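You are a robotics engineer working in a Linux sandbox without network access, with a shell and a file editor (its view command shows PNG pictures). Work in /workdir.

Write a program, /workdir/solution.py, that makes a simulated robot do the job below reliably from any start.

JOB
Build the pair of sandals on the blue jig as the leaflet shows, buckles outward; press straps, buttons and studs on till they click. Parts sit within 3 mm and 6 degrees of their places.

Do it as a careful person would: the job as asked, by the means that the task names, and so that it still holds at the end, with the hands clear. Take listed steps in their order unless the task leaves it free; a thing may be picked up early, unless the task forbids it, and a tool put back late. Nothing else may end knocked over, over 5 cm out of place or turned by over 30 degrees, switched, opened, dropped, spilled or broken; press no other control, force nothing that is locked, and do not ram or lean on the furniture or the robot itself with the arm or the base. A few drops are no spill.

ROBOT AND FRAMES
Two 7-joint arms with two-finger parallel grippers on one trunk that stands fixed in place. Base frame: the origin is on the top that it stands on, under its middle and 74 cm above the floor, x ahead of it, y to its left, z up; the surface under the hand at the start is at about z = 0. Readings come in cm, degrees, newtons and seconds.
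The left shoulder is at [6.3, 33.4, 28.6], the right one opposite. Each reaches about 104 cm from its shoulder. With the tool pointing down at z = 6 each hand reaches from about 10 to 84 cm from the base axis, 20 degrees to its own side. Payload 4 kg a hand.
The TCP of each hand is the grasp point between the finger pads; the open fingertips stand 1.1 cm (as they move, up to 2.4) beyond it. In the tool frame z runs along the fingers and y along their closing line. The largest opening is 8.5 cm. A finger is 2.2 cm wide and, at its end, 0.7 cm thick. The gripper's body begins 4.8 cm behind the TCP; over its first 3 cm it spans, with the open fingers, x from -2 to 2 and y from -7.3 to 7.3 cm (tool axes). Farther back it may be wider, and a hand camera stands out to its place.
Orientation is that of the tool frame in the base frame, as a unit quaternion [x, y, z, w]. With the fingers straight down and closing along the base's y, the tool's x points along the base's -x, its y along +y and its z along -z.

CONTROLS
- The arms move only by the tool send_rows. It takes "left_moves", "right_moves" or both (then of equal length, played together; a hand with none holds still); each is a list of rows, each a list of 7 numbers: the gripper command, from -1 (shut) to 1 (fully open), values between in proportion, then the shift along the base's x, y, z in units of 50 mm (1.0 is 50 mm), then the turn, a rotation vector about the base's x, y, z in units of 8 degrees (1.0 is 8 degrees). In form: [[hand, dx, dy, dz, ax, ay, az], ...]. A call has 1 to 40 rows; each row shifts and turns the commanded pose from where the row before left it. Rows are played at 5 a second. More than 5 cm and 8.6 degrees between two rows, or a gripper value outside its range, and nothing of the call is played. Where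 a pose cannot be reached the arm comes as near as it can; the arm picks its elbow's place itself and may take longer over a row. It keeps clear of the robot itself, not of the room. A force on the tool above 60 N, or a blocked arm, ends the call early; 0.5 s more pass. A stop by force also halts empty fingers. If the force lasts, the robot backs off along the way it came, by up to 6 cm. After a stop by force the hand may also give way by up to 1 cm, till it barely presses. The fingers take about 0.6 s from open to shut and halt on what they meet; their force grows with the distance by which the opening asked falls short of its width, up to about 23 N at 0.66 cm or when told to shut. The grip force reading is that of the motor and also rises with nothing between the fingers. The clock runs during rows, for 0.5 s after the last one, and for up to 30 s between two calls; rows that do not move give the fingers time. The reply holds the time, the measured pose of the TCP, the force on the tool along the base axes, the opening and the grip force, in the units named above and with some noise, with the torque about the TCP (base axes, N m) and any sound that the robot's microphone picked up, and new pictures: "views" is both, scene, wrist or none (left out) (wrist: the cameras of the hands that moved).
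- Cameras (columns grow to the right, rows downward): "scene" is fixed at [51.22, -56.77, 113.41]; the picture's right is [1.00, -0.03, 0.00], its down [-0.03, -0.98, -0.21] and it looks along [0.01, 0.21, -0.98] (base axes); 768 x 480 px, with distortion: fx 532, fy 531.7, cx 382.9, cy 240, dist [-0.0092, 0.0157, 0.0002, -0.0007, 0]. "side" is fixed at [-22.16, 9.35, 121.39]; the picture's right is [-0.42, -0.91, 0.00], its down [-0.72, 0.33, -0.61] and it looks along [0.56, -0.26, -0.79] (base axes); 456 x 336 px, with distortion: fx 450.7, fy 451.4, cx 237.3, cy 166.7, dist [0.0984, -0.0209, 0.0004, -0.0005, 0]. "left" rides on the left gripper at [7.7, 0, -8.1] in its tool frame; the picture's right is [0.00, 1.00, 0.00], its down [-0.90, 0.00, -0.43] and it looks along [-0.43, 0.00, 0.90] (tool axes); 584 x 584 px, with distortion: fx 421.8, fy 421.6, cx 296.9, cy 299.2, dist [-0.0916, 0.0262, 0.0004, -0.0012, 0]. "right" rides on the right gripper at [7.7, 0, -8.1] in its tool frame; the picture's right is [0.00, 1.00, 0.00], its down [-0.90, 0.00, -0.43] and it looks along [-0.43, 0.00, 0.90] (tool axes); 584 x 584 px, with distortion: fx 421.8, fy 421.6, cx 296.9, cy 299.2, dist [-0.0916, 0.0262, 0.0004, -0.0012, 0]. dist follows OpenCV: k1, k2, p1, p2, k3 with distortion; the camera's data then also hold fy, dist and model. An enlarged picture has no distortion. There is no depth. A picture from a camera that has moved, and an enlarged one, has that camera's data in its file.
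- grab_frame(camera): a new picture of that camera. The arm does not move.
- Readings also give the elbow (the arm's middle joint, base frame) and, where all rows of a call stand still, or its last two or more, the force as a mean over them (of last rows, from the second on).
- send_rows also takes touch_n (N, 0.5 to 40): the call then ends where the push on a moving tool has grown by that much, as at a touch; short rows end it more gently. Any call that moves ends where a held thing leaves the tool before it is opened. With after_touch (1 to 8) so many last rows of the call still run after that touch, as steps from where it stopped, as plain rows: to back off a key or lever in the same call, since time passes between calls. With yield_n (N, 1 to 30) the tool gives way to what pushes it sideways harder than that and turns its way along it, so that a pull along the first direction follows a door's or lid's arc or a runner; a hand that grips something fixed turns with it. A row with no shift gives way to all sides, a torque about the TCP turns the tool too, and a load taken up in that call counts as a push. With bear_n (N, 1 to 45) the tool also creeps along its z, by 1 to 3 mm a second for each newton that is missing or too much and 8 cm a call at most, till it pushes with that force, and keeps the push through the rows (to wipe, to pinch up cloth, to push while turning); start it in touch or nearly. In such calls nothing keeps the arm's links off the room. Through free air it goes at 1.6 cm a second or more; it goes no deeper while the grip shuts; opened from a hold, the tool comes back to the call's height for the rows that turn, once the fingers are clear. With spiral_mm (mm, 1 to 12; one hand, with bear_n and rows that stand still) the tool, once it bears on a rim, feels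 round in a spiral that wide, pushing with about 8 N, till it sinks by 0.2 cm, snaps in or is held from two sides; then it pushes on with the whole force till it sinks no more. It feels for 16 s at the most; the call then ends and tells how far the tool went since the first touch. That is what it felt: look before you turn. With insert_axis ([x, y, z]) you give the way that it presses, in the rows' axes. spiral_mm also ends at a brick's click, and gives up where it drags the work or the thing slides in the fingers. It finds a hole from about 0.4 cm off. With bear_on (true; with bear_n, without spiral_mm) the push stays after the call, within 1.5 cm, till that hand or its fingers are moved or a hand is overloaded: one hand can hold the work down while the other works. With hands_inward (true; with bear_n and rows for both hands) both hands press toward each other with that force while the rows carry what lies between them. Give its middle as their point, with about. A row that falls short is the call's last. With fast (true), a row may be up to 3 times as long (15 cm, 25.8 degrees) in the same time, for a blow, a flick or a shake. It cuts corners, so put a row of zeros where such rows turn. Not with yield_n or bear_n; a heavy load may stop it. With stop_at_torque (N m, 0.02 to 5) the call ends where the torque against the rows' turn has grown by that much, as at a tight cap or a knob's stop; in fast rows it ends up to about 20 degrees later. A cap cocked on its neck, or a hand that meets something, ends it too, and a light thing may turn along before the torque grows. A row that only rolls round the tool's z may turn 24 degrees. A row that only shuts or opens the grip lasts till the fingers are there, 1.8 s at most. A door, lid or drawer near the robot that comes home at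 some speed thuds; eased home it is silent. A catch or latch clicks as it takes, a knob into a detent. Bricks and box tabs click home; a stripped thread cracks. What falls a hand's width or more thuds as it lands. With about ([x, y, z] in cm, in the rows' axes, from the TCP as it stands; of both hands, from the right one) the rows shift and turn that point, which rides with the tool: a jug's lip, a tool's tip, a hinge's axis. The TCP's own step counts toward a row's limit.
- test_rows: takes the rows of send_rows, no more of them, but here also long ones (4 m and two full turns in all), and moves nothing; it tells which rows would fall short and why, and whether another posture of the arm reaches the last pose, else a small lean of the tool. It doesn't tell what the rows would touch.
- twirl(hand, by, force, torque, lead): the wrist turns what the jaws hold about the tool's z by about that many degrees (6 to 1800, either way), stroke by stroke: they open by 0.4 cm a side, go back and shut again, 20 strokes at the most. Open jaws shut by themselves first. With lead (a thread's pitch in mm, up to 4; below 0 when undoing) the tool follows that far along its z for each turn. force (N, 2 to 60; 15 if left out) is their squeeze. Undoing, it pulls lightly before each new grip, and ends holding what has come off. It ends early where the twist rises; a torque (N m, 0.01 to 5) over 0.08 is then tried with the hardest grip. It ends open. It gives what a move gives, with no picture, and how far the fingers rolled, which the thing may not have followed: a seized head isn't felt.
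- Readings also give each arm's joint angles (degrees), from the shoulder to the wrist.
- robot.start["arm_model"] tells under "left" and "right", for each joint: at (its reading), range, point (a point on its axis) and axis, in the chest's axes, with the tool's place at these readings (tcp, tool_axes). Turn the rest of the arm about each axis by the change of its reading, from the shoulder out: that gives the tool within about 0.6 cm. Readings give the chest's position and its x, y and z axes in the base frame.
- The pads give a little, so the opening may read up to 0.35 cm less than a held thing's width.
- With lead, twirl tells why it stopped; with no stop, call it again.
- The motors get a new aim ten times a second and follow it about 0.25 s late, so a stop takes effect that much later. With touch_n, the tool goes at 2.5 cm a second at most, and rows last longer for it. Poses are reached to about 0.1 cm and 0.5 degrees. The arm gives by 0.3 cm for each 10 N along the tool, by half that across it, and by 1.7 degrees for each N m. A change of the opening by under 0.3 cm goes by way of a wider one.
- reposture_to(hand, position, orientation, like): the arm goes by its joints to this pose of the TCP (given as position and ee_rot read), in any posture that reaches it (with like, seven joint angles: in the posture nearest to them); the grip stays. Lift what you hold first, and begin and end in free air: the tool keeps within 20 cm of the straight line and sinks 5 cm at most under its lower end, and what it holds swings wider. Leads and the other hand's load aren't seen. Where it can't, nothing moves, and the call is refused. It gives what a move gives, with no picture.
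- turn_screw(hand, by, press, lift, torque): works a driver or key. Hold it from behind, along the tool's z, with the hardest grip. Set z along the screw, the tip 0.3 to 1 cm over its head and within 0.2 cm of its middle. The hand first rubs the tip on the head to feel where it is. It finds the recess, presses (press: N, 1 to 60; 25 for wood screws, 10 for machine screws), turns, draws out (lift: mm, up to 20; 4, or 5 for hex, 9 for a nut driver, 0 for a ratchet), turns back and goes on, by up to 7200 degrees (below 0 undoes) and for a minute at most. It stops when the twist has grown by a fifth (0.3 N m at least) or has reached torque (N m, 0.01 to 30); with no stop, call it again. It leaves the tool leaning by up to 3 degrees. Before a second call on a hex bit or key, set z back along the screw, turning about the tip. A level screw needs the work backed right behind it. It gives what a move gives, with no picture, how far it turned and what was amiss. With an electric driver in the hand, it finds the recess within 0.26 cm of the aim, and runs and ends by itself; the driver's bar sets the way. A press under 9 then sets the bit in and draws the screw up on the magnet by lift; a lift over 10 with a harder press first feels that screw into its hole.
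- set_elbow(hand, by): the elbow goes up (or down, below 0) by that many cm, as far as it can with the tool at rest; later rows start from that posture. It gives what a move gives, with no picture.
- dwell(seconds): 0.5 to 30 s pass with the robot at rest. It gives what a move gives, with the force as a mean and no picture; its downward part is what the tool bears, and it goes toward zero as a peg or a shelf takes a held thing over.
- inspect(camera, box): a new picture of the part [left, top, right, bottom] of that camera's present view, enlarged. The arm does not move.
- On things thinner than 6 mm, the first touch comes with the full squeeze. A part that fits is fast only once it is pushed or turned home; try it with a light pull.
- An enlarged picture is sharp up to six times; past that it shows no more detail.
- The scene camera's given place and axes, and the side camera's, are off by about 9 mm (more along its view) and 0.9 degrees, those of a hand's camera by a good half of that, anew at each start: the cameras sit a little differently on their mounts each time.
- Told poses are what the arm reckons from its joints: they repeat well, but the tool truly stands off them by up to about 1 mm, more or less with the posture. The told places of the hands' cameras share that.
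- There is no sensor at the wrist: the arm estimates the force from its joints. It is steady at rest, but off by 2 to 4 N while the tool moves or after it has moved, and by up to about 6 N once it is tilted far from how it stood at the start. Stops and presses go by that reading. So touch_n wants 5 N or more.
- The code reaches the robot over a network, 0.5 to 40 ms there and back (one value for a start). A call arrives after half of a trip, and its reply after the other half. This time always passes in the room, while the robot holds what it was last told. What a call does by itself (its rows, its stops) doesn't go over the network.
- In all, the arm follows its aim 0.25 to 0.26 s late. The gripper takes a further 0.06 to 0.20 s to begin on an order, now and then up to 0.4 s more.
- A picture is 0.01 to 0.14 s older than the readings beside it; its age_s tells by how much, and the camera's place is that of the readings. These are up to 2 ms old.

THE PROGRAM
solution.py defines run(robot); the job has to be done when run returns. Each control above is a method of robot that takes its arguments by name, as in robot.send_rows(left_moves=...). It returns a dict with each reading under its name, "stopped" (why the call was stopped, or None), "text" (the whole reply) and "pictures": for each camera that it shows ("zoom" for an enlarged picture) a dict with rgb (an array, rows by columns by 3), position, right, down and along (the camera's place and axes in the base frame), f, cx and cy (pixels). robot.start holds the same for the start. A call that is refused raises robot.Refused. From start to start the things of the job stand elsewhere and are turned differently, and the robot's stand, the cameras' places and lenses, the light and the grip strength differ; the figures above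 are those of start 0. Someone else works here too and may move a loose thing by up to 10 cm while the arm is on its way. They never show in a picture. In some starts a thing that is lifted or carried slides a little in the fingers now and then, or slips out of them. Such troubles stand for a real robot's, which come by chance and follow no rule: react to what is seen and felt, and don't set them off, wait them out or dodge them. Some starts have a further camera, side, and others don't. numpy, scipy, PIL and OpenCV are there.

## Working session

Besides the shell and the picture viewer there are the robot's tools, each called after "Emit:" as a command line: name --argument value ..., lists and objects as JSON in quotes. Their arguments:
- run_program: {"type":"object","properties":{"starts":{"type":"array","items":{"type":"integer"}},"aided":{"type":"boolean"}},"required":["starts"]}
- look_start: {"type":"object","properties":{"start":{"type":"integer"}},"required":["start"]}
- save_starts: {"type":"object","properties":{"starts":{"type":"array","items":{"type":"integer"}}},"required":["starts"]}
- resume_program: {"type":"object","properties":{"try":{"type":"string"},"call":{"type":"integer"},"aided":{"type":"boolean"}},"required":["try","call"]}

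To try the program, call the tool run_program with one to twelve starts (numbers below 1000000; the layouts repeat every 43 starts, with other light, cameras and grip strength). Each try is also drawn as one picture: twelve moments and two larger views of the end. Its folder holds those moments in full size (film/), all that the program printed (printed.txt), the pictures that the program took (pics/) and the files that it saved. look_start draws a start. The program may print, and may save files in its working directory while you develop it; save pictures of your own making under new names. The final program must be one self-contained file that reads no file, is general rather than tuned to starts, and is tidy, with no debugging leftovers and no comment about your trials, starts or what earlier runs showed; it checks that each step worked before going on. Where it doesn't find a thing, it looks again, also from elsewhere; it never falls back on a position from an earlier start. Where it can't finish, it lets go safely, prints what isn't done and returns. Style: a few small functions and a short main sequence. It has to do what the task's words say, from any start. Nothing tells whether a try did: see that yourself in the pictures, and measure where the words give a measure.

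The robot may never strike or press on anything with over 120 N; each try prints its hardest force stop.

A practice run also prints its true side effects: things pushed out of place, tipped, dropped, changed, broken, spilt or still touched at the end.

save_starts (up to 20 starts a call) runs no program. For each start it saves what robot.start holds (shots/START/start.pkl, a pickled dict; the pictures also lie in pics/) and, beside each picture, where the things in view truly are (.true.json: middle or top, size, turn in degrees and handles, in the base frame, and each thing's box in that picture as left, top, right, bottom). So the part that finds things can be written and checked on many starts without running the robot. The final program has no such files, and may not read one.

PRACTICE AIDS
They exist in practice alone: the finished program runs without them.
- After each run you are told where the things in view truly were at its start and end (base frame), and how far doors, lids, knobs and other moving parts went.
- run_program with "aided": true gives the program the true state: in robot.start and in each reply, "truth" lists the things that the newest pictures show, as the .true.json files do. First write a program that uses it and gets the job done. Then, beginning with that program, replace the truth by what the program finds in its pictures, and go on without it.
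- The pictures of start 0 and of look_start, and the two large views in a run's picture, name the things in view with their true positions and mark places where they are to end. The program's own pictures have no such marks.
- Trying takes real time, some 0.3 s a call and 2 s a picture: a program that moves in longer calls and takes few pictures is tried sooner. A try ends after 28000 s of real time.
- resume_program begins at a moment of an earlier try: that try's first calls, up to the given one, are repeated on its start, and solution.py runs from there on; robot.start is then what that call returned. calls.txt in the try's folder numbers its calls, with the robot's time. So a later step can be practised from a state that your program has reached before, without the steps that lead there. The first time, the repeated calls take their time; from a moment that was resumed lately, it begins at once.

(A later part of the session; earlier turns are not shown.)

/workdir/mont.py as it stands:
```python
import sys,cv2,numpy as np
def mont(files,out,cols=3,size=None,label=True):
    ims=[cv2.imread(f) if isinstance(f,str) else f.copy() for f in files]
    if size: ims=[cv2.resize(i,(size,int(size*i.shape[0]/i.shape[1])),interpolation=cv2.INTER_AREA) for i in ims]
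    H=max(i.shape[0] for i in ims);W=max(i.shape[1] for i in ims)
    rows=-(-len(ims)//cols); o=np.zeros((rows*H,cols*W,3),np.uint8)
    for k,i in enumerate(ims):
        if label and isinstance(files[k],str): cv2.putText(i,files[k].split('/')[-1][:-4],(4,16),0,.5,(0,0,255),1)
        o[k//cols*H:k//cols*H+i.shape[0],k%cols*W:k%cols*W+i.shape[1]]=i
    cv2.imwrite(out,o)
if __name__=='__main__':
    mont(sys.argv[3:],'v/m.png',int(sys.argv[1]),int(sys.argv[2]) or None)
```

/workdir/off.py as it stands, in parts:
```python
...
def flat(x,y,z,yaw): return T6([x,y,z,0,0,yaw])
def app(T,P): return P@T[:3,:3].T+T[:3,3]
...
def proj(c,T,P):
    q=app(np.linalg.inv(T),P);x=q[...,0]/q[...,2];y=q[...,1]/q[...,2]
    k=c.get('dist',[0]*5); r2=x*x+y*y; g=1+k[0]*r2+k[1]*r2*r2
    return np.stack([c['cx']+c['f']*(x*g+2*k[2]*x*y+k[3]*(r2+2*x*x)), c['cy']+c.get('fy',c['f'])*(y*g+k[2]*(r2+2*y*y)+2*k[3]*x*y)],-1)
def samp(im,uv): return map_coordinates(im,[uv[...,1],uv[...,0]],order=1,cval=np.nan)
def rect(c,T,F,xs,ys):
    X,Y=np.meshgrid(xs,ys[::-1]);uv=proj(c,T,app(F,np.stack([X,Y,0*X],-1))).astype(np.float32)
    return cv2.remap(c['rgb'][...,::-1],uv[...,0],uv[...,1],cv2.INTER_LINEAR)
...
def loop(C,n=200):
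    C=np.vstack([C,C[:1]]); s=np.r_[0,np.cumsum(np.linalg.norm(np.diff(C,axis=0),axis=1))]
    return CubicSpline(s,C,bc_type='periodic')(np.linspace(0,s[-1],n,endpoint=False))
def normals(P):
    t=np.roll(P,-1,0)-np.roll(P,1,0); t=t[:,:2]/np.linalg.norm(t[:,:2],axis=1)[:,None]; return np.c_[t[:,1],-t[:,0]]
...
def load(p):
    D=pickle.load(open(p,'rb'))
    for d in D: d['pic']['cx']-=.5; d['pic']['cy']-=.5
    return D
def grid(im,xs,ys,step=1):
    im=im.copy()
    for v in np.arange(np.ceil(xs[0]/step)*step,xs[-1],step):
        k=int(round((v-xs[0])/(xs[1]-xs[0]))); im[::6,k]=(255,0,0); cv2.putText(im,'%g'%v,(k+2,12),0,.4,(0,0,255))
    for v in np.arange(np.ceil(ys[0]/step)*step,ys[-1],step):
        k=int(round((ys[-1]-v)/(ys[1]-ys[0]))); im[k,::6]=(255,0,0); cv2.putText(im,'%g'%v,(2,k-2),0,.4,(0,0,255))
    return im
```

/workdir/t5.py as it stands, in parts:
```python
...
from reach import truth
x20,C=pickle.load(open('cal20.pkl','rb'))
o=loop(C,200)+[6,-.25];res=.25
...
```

View /workdir/v/m.png

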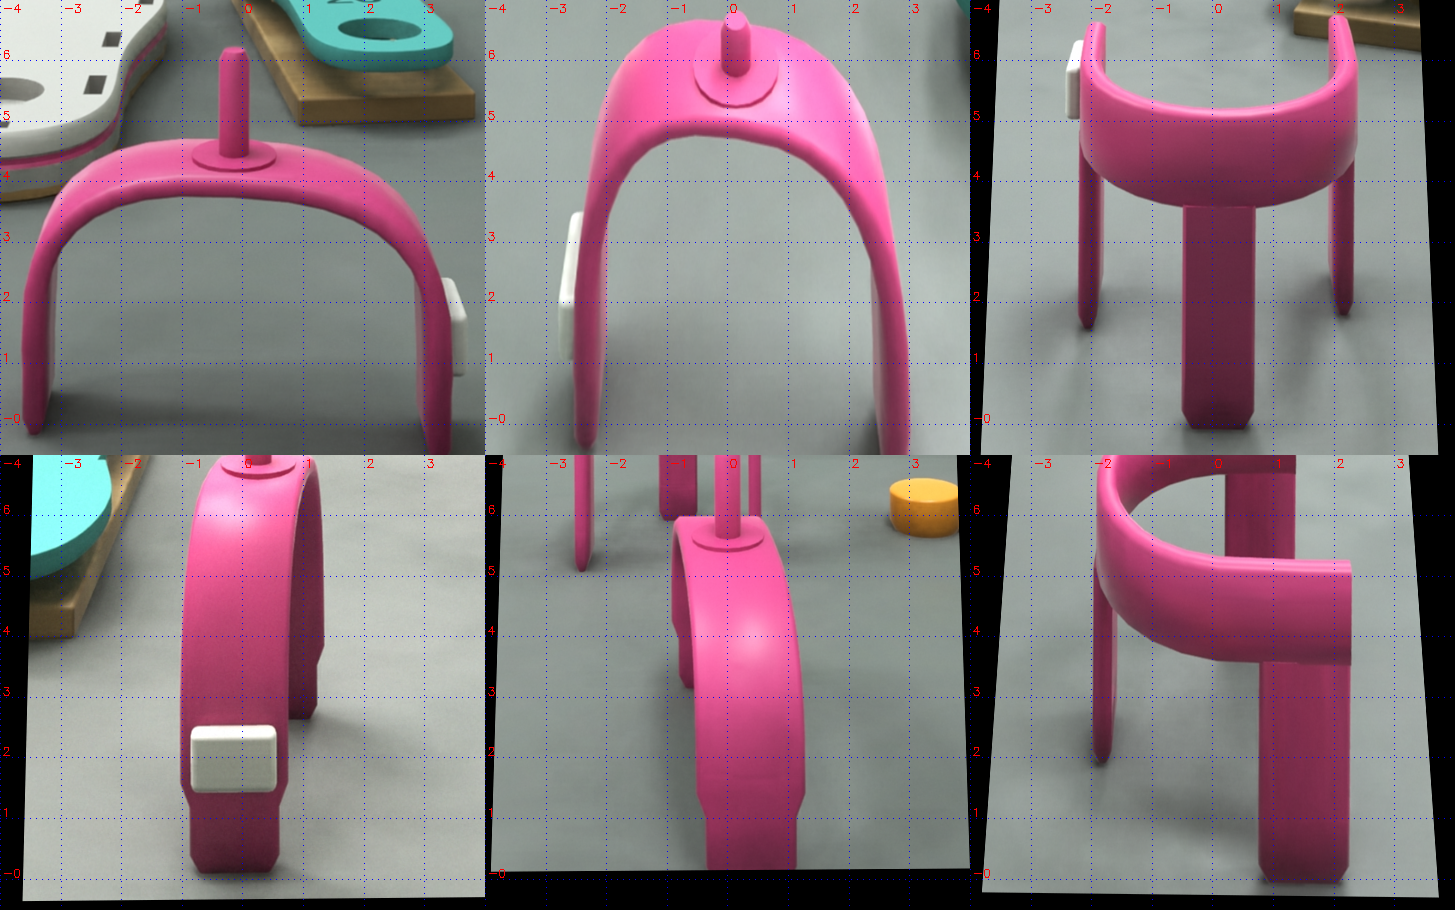

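```bash
cd /workdir; cat > t7.py <<'E'
from off import *
from scipy.ndimage import gaussian_filter1d
D6,D7,D8=pickle.load(open('ds3.pkl','rb'))
def ring(r,z,n=32):
    a=np.arange(n)*2*np.pi/n; return np.c_[r*np.cos(a),r*np.sin(a),np.full(n,z)]
def lathe(*prof): return np.vstack([ring(r,z) for r,z in prof])
def section(c,u,v,t,w,b=.07):
    k=np.array([(sx*(t/2-bx),sy*(w/2-by)) for sx in(1,-1) for sy in(1,-1) for bx,by in((b,0),(0,b))])
    return np.array(c)+k[:,:1]*u+k[:,1:]*v
X,Y,Z=np.eye(3)
def chain(S): return [np.vstack(p) for p in zip(S,S[1:])]
def leg(x,y,u,v,t,w,top,b,ch):
    return np.vstack([section([x,y,0],u,v,t-2*ch,w-2*ch,b/2),section([x,y,.25],u,v,t,w,b),section([x,y,top],u,v,t,w,b)])
def arch(a,dy,z0,top,n,t,w,wt,b,ch,pr,pt,dz,s2):
    an=np.linspace(0,np.pi,25);r=(abs(np.cos(an))**n+np.sin(an)**n)**(-1/n)
    x=np.r_[1,r*np.cos(an),-1];z=np.r_[1.3,z0+(top-z0)*r*np.sin(an),1.3]
    tx,tz=np.gradient(x*a),np.gradient(z);N=np.c_[tz,0*x,-tx]/np.hypot(tx,tz)[:,None]
    P=chain([section([a*x,-dy*(x+s2*(x**3-x)),z],u,Y,t,w,b) for x,z,u in zip(x,z,N)])
    return P+[leg(s*a,-s*dy,X,Y,t,wt,1.3,b,ch) for s in(1,-1)]+[lathe((pr,top),(pr,pt-.2),(pr-.07,pt)),lathe((.7,top),(.7,dz))]
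def heel(a,yi,yo,yb,yc,n,t,zc,w,wt,wb,b,ch,yc2):
    an=np.linspace(0,np.pi,21);r=(abs(np.cos(an))**n+np.sin(an)**n)**(-1/n)
    c=np.where(an<np.pi/2,yc,yc2)
    x=a*np.r_[1,r*np.cos(an),-1];y=np.r_[yo+wt/2,c+(yb-c)*r*np.sin(an),yi+wt/2]
    tx,ty=np.gradient(x),np.gradient(y);N=np.c_[ty,-tx,0*x]/np.hypot(tx,ty)[:,None]
    P=chain([section([x,y,zc],u,Z,t,w,b) for x,y,u in zip(x,y,N)])
    return P+[leg(a,yo,X,Y,t,wt,zc,b,ch),leg(-a,yi,X,Y,t,wt,zc,b,ch),leg(0,yb,Y,X,t,wb,zc,b,ch)]
def cap(r,h,top,rt): return [lathe((r,0),(r,h),(rt*r,h+(top-h)*.7),(.3*r,top-.015))]
def cush(r,rb,hb,top,ct): return [lathe((rb,0),(r,hb),(r,top-ct),(r-ct,top))]
def member(c,hue):
    rgb=c['rgb'].astype(np.float32);h=cv2.cvtColor(rgb/255,cv2.COLOR_RGB2HSV);g=np.median(rgb[h[...,1]<.2],0);h=cv2.cvtColor((rgb/g*g.mean()/255).astype(np.float32),cv2.COLOR_RGB2HSV)
    return np.clip((h[...,1]-.1)/.3,0,1)*np.clip((30-abs((h[...,0]-hue+180)%360-180))/10,0,1)
def corr(d,F,pieces,reach):
    c=d['pic'];mask=np.zeros((584*2,584*2),np.uint8);I=[];o=0
    UV=proj(c,d['T'],app(F,np.vstack(pieces)))
    for p in pieces:
        uv=UV[o:o+len(p)];h=cv2.convexHull(uv.astype(np.float32),returnPoints=False)[:,0]
        cv2.fillConvexPoly(mask,np.round(uv[h]*32).astype(np.int32),1,shift=4)
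        for i,j in zip(h,np.roll(h,-1)):
            k=int(np.linalg.norm(uv[i]-uv[j])/4+.7)
            I+=[(o+i,o+j,(q+.5)/k) for q in range(k)]
        o+=len(p)
    I=np.array(I);i,j,f=I[:,0].astype(int),I[:,1].astype(int),I[:,2:]
    uv=UV[i]*(1-f)+UV[j]*f;t=UV[j]-UV[i];n=np.c_[t[:,1],-t[:,0]]/np.linalg.norm(t,axis=1)[:,None]
    V=np.vstack(pieces);uv=proj(c,d['T'],app(F,V[i]*(1-f)+V[j]*f))
    ok=samp(mask.astype(float),2*(uv+1.*n))<.5
    s=np.arange(-reach-3,reach+4);pr=samp(d['m'],uv[:,None]+n[:,None]*s[:,None]);ok&=np.isfinite(pr).all(1)
    g=-gaussian_filter1d(np.nan_to_num(pr),1.2,order=1,axis=1);k=g[:,3:-3].argmax(1)+3;r=np.arange(len(k))
    a,b,e=g[r,k-1],g[r,k],g[r,k+1];ok&=(b>.12)&(b>=a)&(b>=e);off=s[k]+.5*(a-e)/(a-2*b+e-1e-9)
    return i[ok],j[ok],f[ok],n[ok],(uv+n*off[:,None])[ok],uv[ok]
def fit(fn,p0,groups,hue,fixed=()):
    p0=np.array(p0,float);n=len(p0);views=[(g,d) for g,(_,_,ds) in enumerate(groups) for d in ds]
    x=np.r_[p0,np.zeros(3*len(groups)),np.zeros(2*len(views))]
    for g,d in views: d['m']=member(d['pic'],hue)
    Fs=lambda x,g:groups[g][0]@flat(*x[n+3*g:n+3*g+2],0,x[n+3*g+2])@np.diag([groups[g][1],1,1,1])
    wt=np.full(n,3.);wt[list(fixed)]=1e4
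    for reach in(25,15,8,6,6):
        C=[corr(d,Fs(x,g),fn(*x[:n]),reach) for g,d in views]
        def res(x):
            V=np.vstack(fn(*x[:n]));sh=x[n+3*len(groups):].reshape(-1,2)
            return np.concatenate([((proj(d['pic'],d['T'],app(Fs(x,g),V[i]*(1-f)+V[j]*f))+s-m)*nn).sum(1) for (g,d),(i,j,f,nn,m,_),s in zip(views,C,sh)]+[(x[:n]-p0)*wt,sh.ravel()*1.])
        s=least_squares(res,x,loss='soft_l1',f_scale=1.,max_nfev=25);x=s.x
    print(fn.__name__,dict(zip(fn.__code__.co_varnames,x[:n].round(3).tolist())),'\n pose',x[n:n+3*len(groups)],'shift',x[n+3*len(groups):].round(1),'res',np.median(abs(s.fun)).round(2))
    for (g,d),c in list(zip(views,C))[:4]:
        im=d['pic']['rgb'][...,::-1].copy()
        for u in c[5]: cv2.circle(im,tuple(np.round(u).astype(int).tolist()),1,(0,255,0),-1)
        ims.append(im)
ims=[]
if __name__=='__main__':
  fit(arch,[3.235,.45,1.6,4.2,2.8,.36,1.8,1.5,.07,.1,.25,6.2,4.45,0],[(flat(55.7,-58.7,0,-50)@flat(-.14,0,0,0),1,D7[16:20]),(flat(48.3,-20.7,0,-91)@flat(-.14,0,0,0),1,D6[31:36]),(flat(55.4,-5.5,0,-25)@flat(.14,0,0,0),-1,D8[7:10])],333)
  fit(arch,[2.44,.43,2.4,5.6,2.5,.36,1.8,1.5,.07,.1,.25,6.7,5.85,0],[(flat(38.5,-12.6,0,-146)@flat(.14,0,0,0),-1,D7[28:31]+D8[:5])],333)
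  fit(heel,[2.41,1.5,.95,-2.07,.1,2,.36,4.4,1.6,1.5,1.2,.07,.1,.1],[(flat(29.7,-31.1,0,54)@flat(.14,0,0,0),-1,D7[21:27])],333)
  mont(ims,'v/m.png',4,400)
  fit(cap,[1,.95,1.2,.7],[(flat(73.8,-20.3,0,0),1,D8[5:7])],50)
  fit(cap,[.7,.95,1.2,.7],[(flat(49.2,11.6,0,0),1,D7[39:41])],50)
  fit(cush,[1.1,1,.25,1.3,.04],[(flat(68.6,-64.7,0,0),1,D7[20:21])],35)
E
time python3 t7.py
```

```text
arch {'a': 3.251, 'dy': 0.394, 'z0': 1.688, 'top': 4.254, 'n': 2.661, 't': 0.365, 'w': 1.83, 'wt': 1.506, 'b': 0.101, 'ch': 0.058, 'pr': 0.259, 'pt': 6.196, 'dz': 4.508, 's2': -0.017} 
 pose [-0.026 -0.029  0.07   0.031 -0.074 -0.348 -0.046  0.033  0.084] shift [ 0.  -0.5 -2.5 -0.7 -0.9  0.6  0.5 -0.5  0.2 -5.1 -1.  -2.8 -0.6 -2.7  0.6 -1.2 -0.  -0.2  1.3 -2.2  2.7 -3.   2.2 -1.2] res 0.38
arch {'a': 2.454, 'dy': 0.394, 'z0': 1.691, 'top': 5.749, 'n': 2.674, 't': 0.369, 'w': 1.808, 'wt': 1.483, 'b': 0.094, 'ch': 0.066, 'pr': 0.268, 'pt': 6.665, 'dz': 6.002, 's2': -0.046} 
 pose [-0.002  0.008 -0.703] shift [10.   3.2  3.3 -6.2  4.5  2.5 -0.6 -2.2  0.7 -2.1  0.9 -1.1 -2.8  0.6 -1.6  0.8] res 0.47
heel {'a': 2.414, 'yi': 1.305, 'yo': 0.806, 'yb': -2.247, 'yc': 0.439, 'n': 2.103, 't': 0.359, 'zc': 4.394, 'w': 1.586, 'wt': 1.493, 'wb': 1.202, 'b': 0.078, 'ch': 0.103, 'yc2': 0.39} 
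 pose [ 0.022  0.251 -0.856] shift [ 2.   2.1  0.7 -1.1  2.  -1.9  3.  -4.9  0.3 -6.2  2.3 -2.5] res 0.55
cap {'r': 1.004, 'h': 0.843, 'top': 1.134, 'rt': 0.808} 
 pose [-0.033 -0.078 -3.139] shift [-0.9 -0.4  5.2 -7.4] res 0.39
cap {'r': 0.699, 'h': 0.85, 'top': 1.095, 'rt': 0.857} 
 pose [-0.156 -0.054  8.76 ] shift [  0.2 -19.3   3.    5.7] res 0.25
cush {'r': 1.1, 'rb': 1.0, 'hb': 0.235, 'top': 1.158, 'ct': 0.037} 
 pose [-0.035  0.033  3.127] shift [ 0.3 -0. ] res 0.24
real	0m10.985s
user	0m17.211s
sys	0m0.227s
```

View /workdir/v/m.png

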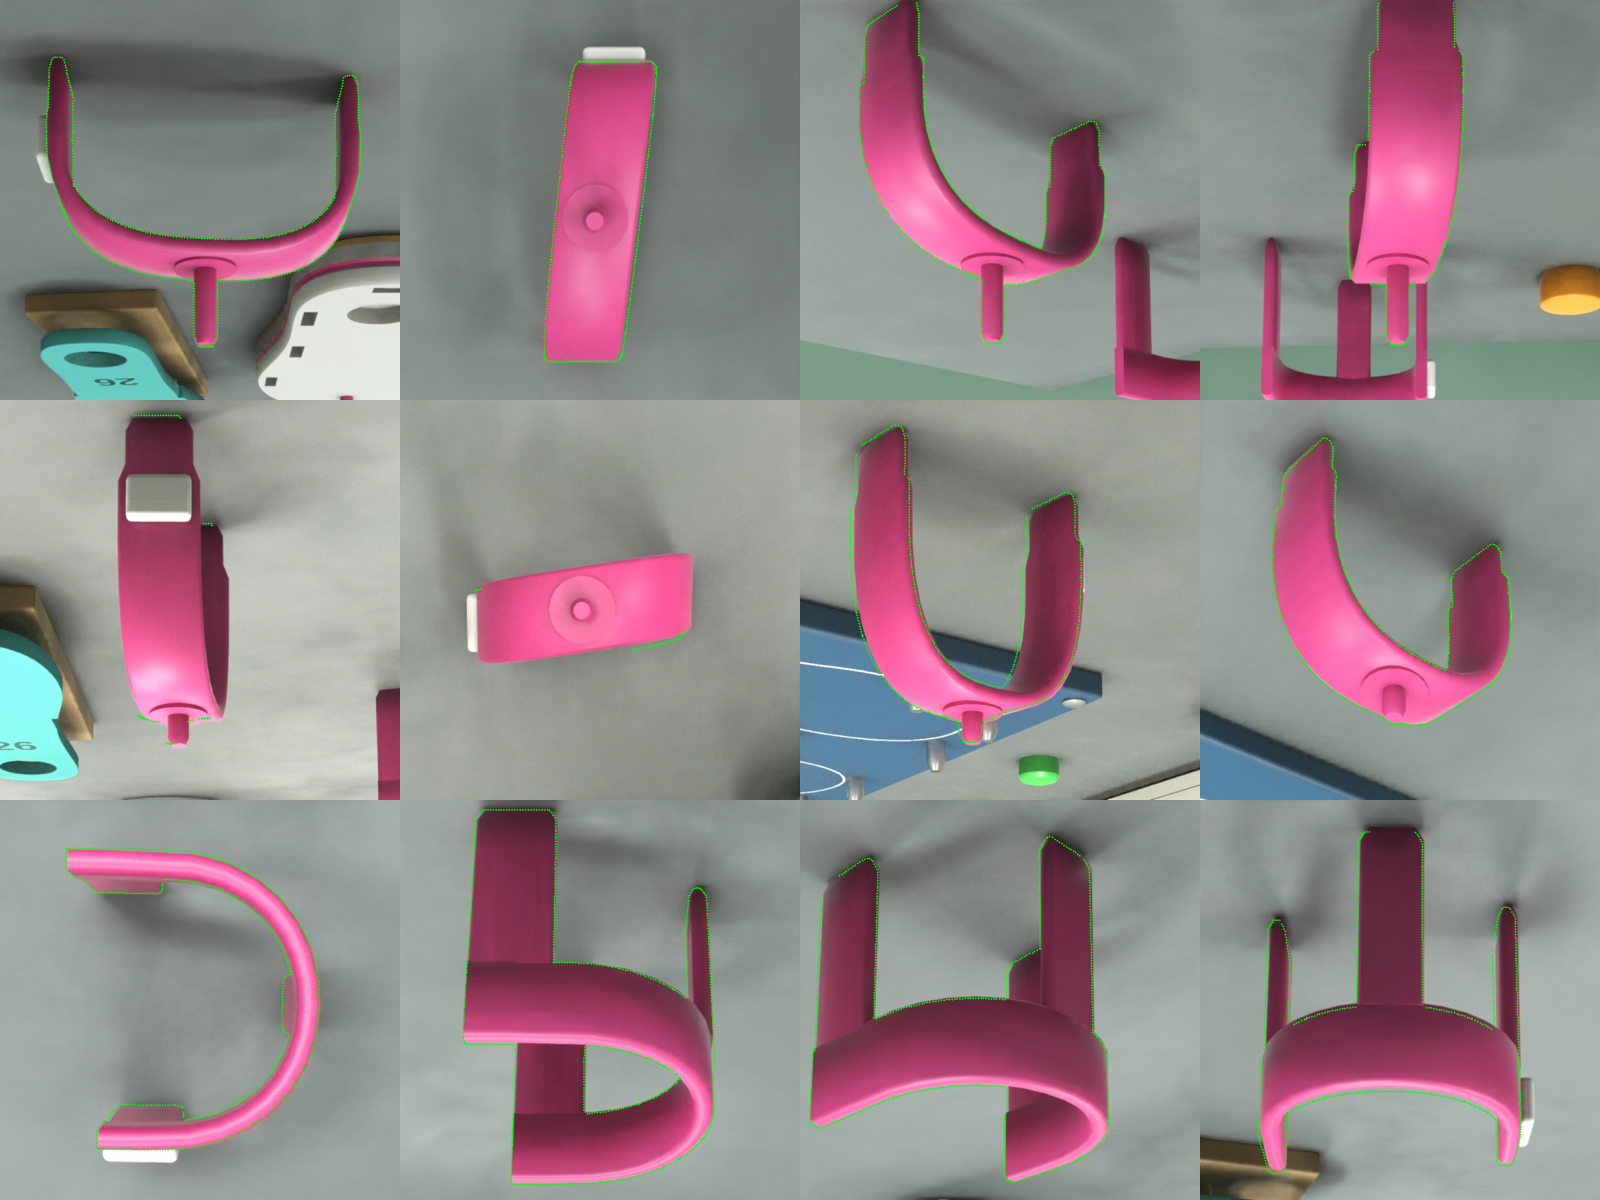

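```bash
cd /workdir; cat > t8.py <<'E'
from t7 import *
x20,C=pickle.load(open('cal20.pkl','rb'))
def edge(d,im,F,P,N,w):
    s=np.linspace(-w,w,81);v=samp(im,proj(d['pic'],d['T'],app(F,P[:,None]+N[:,None]*s[:,None])));ok=np.isfinite(v).all(1);v=np.nan_to_num(v)
    g=-gaussian_filter1d(v,.02/(s[1]-s[0]),order=1,axis=1);return np.where(ok,s[g.argmax(1)],np.nan)
def circ(x,y,r,z,sg):
    P=ring(1,0,40);return P*r+[x,y,z],P*sg
def slot(x,y,w,l,z):
    u=np.linspace(-.35,.35,6);o=np.ones(6)*.5
    P=np.r_[np.c_[o,u],np.c_[-o,u],np.c_[u*.6,o],np.c_[u*.6,-o]]*[w,l]+[x,y];N=np.repeat([[-1,0,0],[1,0,0],[0,-1,0],[0,1,0]],6,0)
    return np.c_[P,np.full(24,z)],N.astype(float)
def cen(d,im,F,PN,w=.2):
    P,N=PN;e=edge(d,im,F,P,N,w)
    if np.isnan(e).any(): return np.full(4,np.nan)
    return least_squares(lambda v:N[:,:2]@v[:2]+N[:,:2]**2@v[2:]-e,np.zeros(4),loss='cauchy',f_scale=.02).x
S=np.array([(-3.15,4.55,.46,1.6),(3.32,3.65,.46,1.6),(-2.38,-.25,.46,1.6),(2.5,-1.12,.46,1.6),(-2.46,-4.8,.46,1.6),(2.35,-5.36,.46,1.6),(-.08,-8.37,1.3,.46)])
M=np.diag([-1,1,1,1]);res={}
for name,F,ks in(('R',flat(65.5,-42.3,0,-49),[4,5,6]),('L',flat(41.5,-47.1,0,93)@M,[7,8,9]),('L2',flat(41.5,-47.1,0,93)@M,[10,11,12])):
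    out=[]
    for k in ks:
        d=D7[k];im=d['pic']['rgb'].min(2).astype(float)
        out.append([cen(d,im,F,slot(*s,1.8)) for s in S]+[cen(d,im,F,circ(-.05,-5.88,1.15,1.8,-1))])
    res[name]=(F,ks,np.nanmean(out,0))
base=np.r_[S[:,:2],[[-.05,-5.88]]]
pts={k:v[2][:,:2]+base for k,v in res.items()};mean=(2*pts['R']+pts['L']+pts['L2'])/4
def align(A,B):
    return least_squares(lambda v:(app(flat(v[0],v[1],0,v[2]),np.c_[A,0*A[:,0]])[:,:2]-B).ravel(),np.zeros(3))
print('features',mean.round(3).tolist());print('size err',res['L'][2][:,2:].T)
C2=C-[.165,.32];N2=normals(loop(C2,420))[::14];O=loop(C2,420)[::14];es=[]
for k,(F,ks,_) in res.items():
    a=align(mean,pts[k]);print(k,a.x,abs(a.fun).max());F=F@flat(a.x[0],a.x[1],0,a.x[2])
    es.append(np.nanmedian([edge(D7[i],D7[i]['pic']['rgb'].min(2).astype(float),F,np.c_[O,np.full(30,1.8)],np.c_[N2,np.zeros(30)],.3) for i in ks],0))
    print(' outline vs jig line: shift,rot,grow',np.linalg.lstsq(np.c_[N2,(O[:,0]*N2[:,1]-O[:,1]*N2[:,0])/57.3,np.ones(30)],es[-1],rcond=None)[0], es[-1].std())
    d=D7[ks[1]];xs=np.arange(-1,1,.005);ys=np.arange(5.5,7.5,.005);ims.append(grid(rect(d['pic'],d['T'],F@flat(0,0,2.35,0),xs,ys),xs,ys,.5))
ims.pop()
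B=np.array([(-.05,-8.08),(1.15,-7.75),(1.8,-6.9),(1.97,-5.4),(2.0,-3.4),(2.2,-1.2),(2.6,.7),(2.98,3.2),(2.72,5.5),(1.9,7.1),(.8,7.85),(-.6,8.08),(-1.8,7.55),(-2.55,6.3),(-2.83,4.3),(-2.6,2.3),(-2.1,.1),(-1.97,-2.2),(-2.02,-4.6),(-2.0,-6.6),(-1.35,-7.72)])
for k,d,F in((0,D6[37],flat(29.8,-33.9,0,-83)),(1,D7[31],flat(23.8,-14.3,0,-54)@M),(2,D7[34],flat(23.8,-14.3,0,-54)@M)):
    rgb=d['pic']['rgb'].astype(float);im=rgb[...,1]-rgb[...,0]
    for _ in range(2):
        h=np.array([cen(d,im,F,circ(*mean[7],1.15,2.3,-1),.3),cen(d,im,F,circ(-.24,6.52,.35,2.3,-1),.3)]);b=np.array([mean[7],[-.24,6.52]])
        a=align(b,b+h[:,:2]);F=F@flat(a.x[0],a.x[1],0,a.x[2])
    Bk=B.copy()
    for _ in range(3):
        L=loop(Bk,2000);Nn=normals(L)[[np.argmin(np.linalg.norm(L-p,axis=1)) for p in Bk]]
        Bk+=Nn*edge(d,im,F,np.c_[Bk,np.full(len(B),2.3)],np.c_[Nn,0*Nn[:,0]],.3)[:,None]
    print('bed',h.ravel(),Bk.round(2).tolist())
xs=np.arange(-1.8,1.8,.009)
for d,F in((D7[37],flat(36.6,3.8,2.2,-80)),(D7[38],flat(35.5,9.7,2.2,-80))): ims.append(grid(rect(d['pic'],d['T'],F,xs,xs),xs,xs,.5))
xs=np.arange(-1.4,1.4,.007)
for d,p in((D8[6],(73.8,-20.3)),(D7[40],(49.2,11.6)),(D7[20],(68.6,-64.7))):
    v=np.r_[p,.6]-d['T'][:3,3];print('elev',v[2]/np.hypot(*v[:2]))
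    ims.append(grid(rect(d['pic'],d['T'],flat(*p,0,np.degrees(np.arctan2(v[1],v[0]))-90)@T6([0,0,0,90,0,0]),xs,xs+.6),xs,xs+.6,.5))
ims.append(cv2.resize(cv2.imread('runs/005_start20/pics/002_zoom.png')[::-1,::-1][180:280,146:246],(400,400),interpolation=cv2.INTER_CUBIC))
mont(ims,'v/m.png',4)
E
python3 t8.py 2>&1 | grep -v Warn
```

```text
features [[-3.179, 4.492], [3.273, 3.653], [-2.371, -0.279], [2.507, -1.111], [-2.408, -4.801], [2.387, -5.33], [-0.036, -8.343], [-0.011, -5.858]]
size err [[-0.005 -0.005 -0.005 -0.005 -0.007 -0.005 -0.001 -0.002]
 [-0.002 -0.004 -0.002 -0.002 -0.004 -0.004 -0.008  0.001]]
R [ 0.002  0.014 -0.446] 0.0057459469687333176
 outline vs jig line: shift,rot,grow [-0.003 -0.019 -0.43  -0.032] 0.036533588996976465
L [ 0.004 -0.007  0.438] 0.003034165995607907
 outline vs jig line: shift,rot,grow [ 0.025 -0.002 -0.461 -0.008] 0.037596542394214914
L2 [-0.008 -0.022  0.453] 0.010135725229184711
 outline vs jig line: shift,rot,grow [ 0.03  -0.001 -0.485 -0.005] 0.04190763653560052
bed [-0.    -0.006 -0.002 -0.016 -0.001  0.006 -0.005 -0.015] [[-0.05, -8.09], [1.18, -7.79], [1.81, -6.91], [2.05, -5.4], [2.05, -3.4], [2.2, -1.2], [2.59, 0.7], [2.99, 3.2], [2.69, 5.49], [1.88, 7.08], [0.79, 7.84], [-0.6, 8.07], [-1.8, 7.55], [-2.55, 6.3], [-2.83, 4.3], [-2.6, 2.3], [-2.02, 0.11], [-1.96, -2.2], [-2.04, -4.6], [-1.99, -6.6], [-1.37, -7.74]]
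bed [-0.002 -0.001 -0.009 -0.024  0.003  0.    -0.009 -0.015] [[-0.05, -8.07], [1.17, -7.77], [1.81, -6.9], [2.03, -5.4], [2.04, -3.4], [2.19, -1.2], [2.56, 0.71], [2.98, 3.2], [2.68, 5.49], [1.87, 7.07], [0.79, 7.84], [-0.6, 8.07], [-1.8, 7.55], [-2.54, 6.3], [-2.84, 4.3], [-2.6, 2.3], [-2.03, 0.11], [-1.95, -2.2], [-2.03, -4.6], [-2.0, -6.6], [-1.36, -7.73]]
bed [-0.    -0.051 -0.006 -0.021 -0.084 -0.049 -0.011 -0.014] [[-0.05, -8.08], [1.17, -7.77], [1.81, -6.91], [2.04, -5.4], [2.04, -3.4], [2.19, -1.2], [2.57, 0.71], [2.98, 3.2], [2.68, 5.49], [1.87, 7.07], [0.8, 7.84], [-0.6, 8.07], [-1.81, 7.56], [-2.54, 6.3], [-2.84, 4.3], [-2.59, 2.3], [-2.03, 0.11], [-1.94, -2.2], [-2.03, -4.6], [-1.99, -6.6], [-1.36, -7.73]]
elev -0.3260444732308277
elev -0.32803199657323373
elev -0.4238945753390809
```

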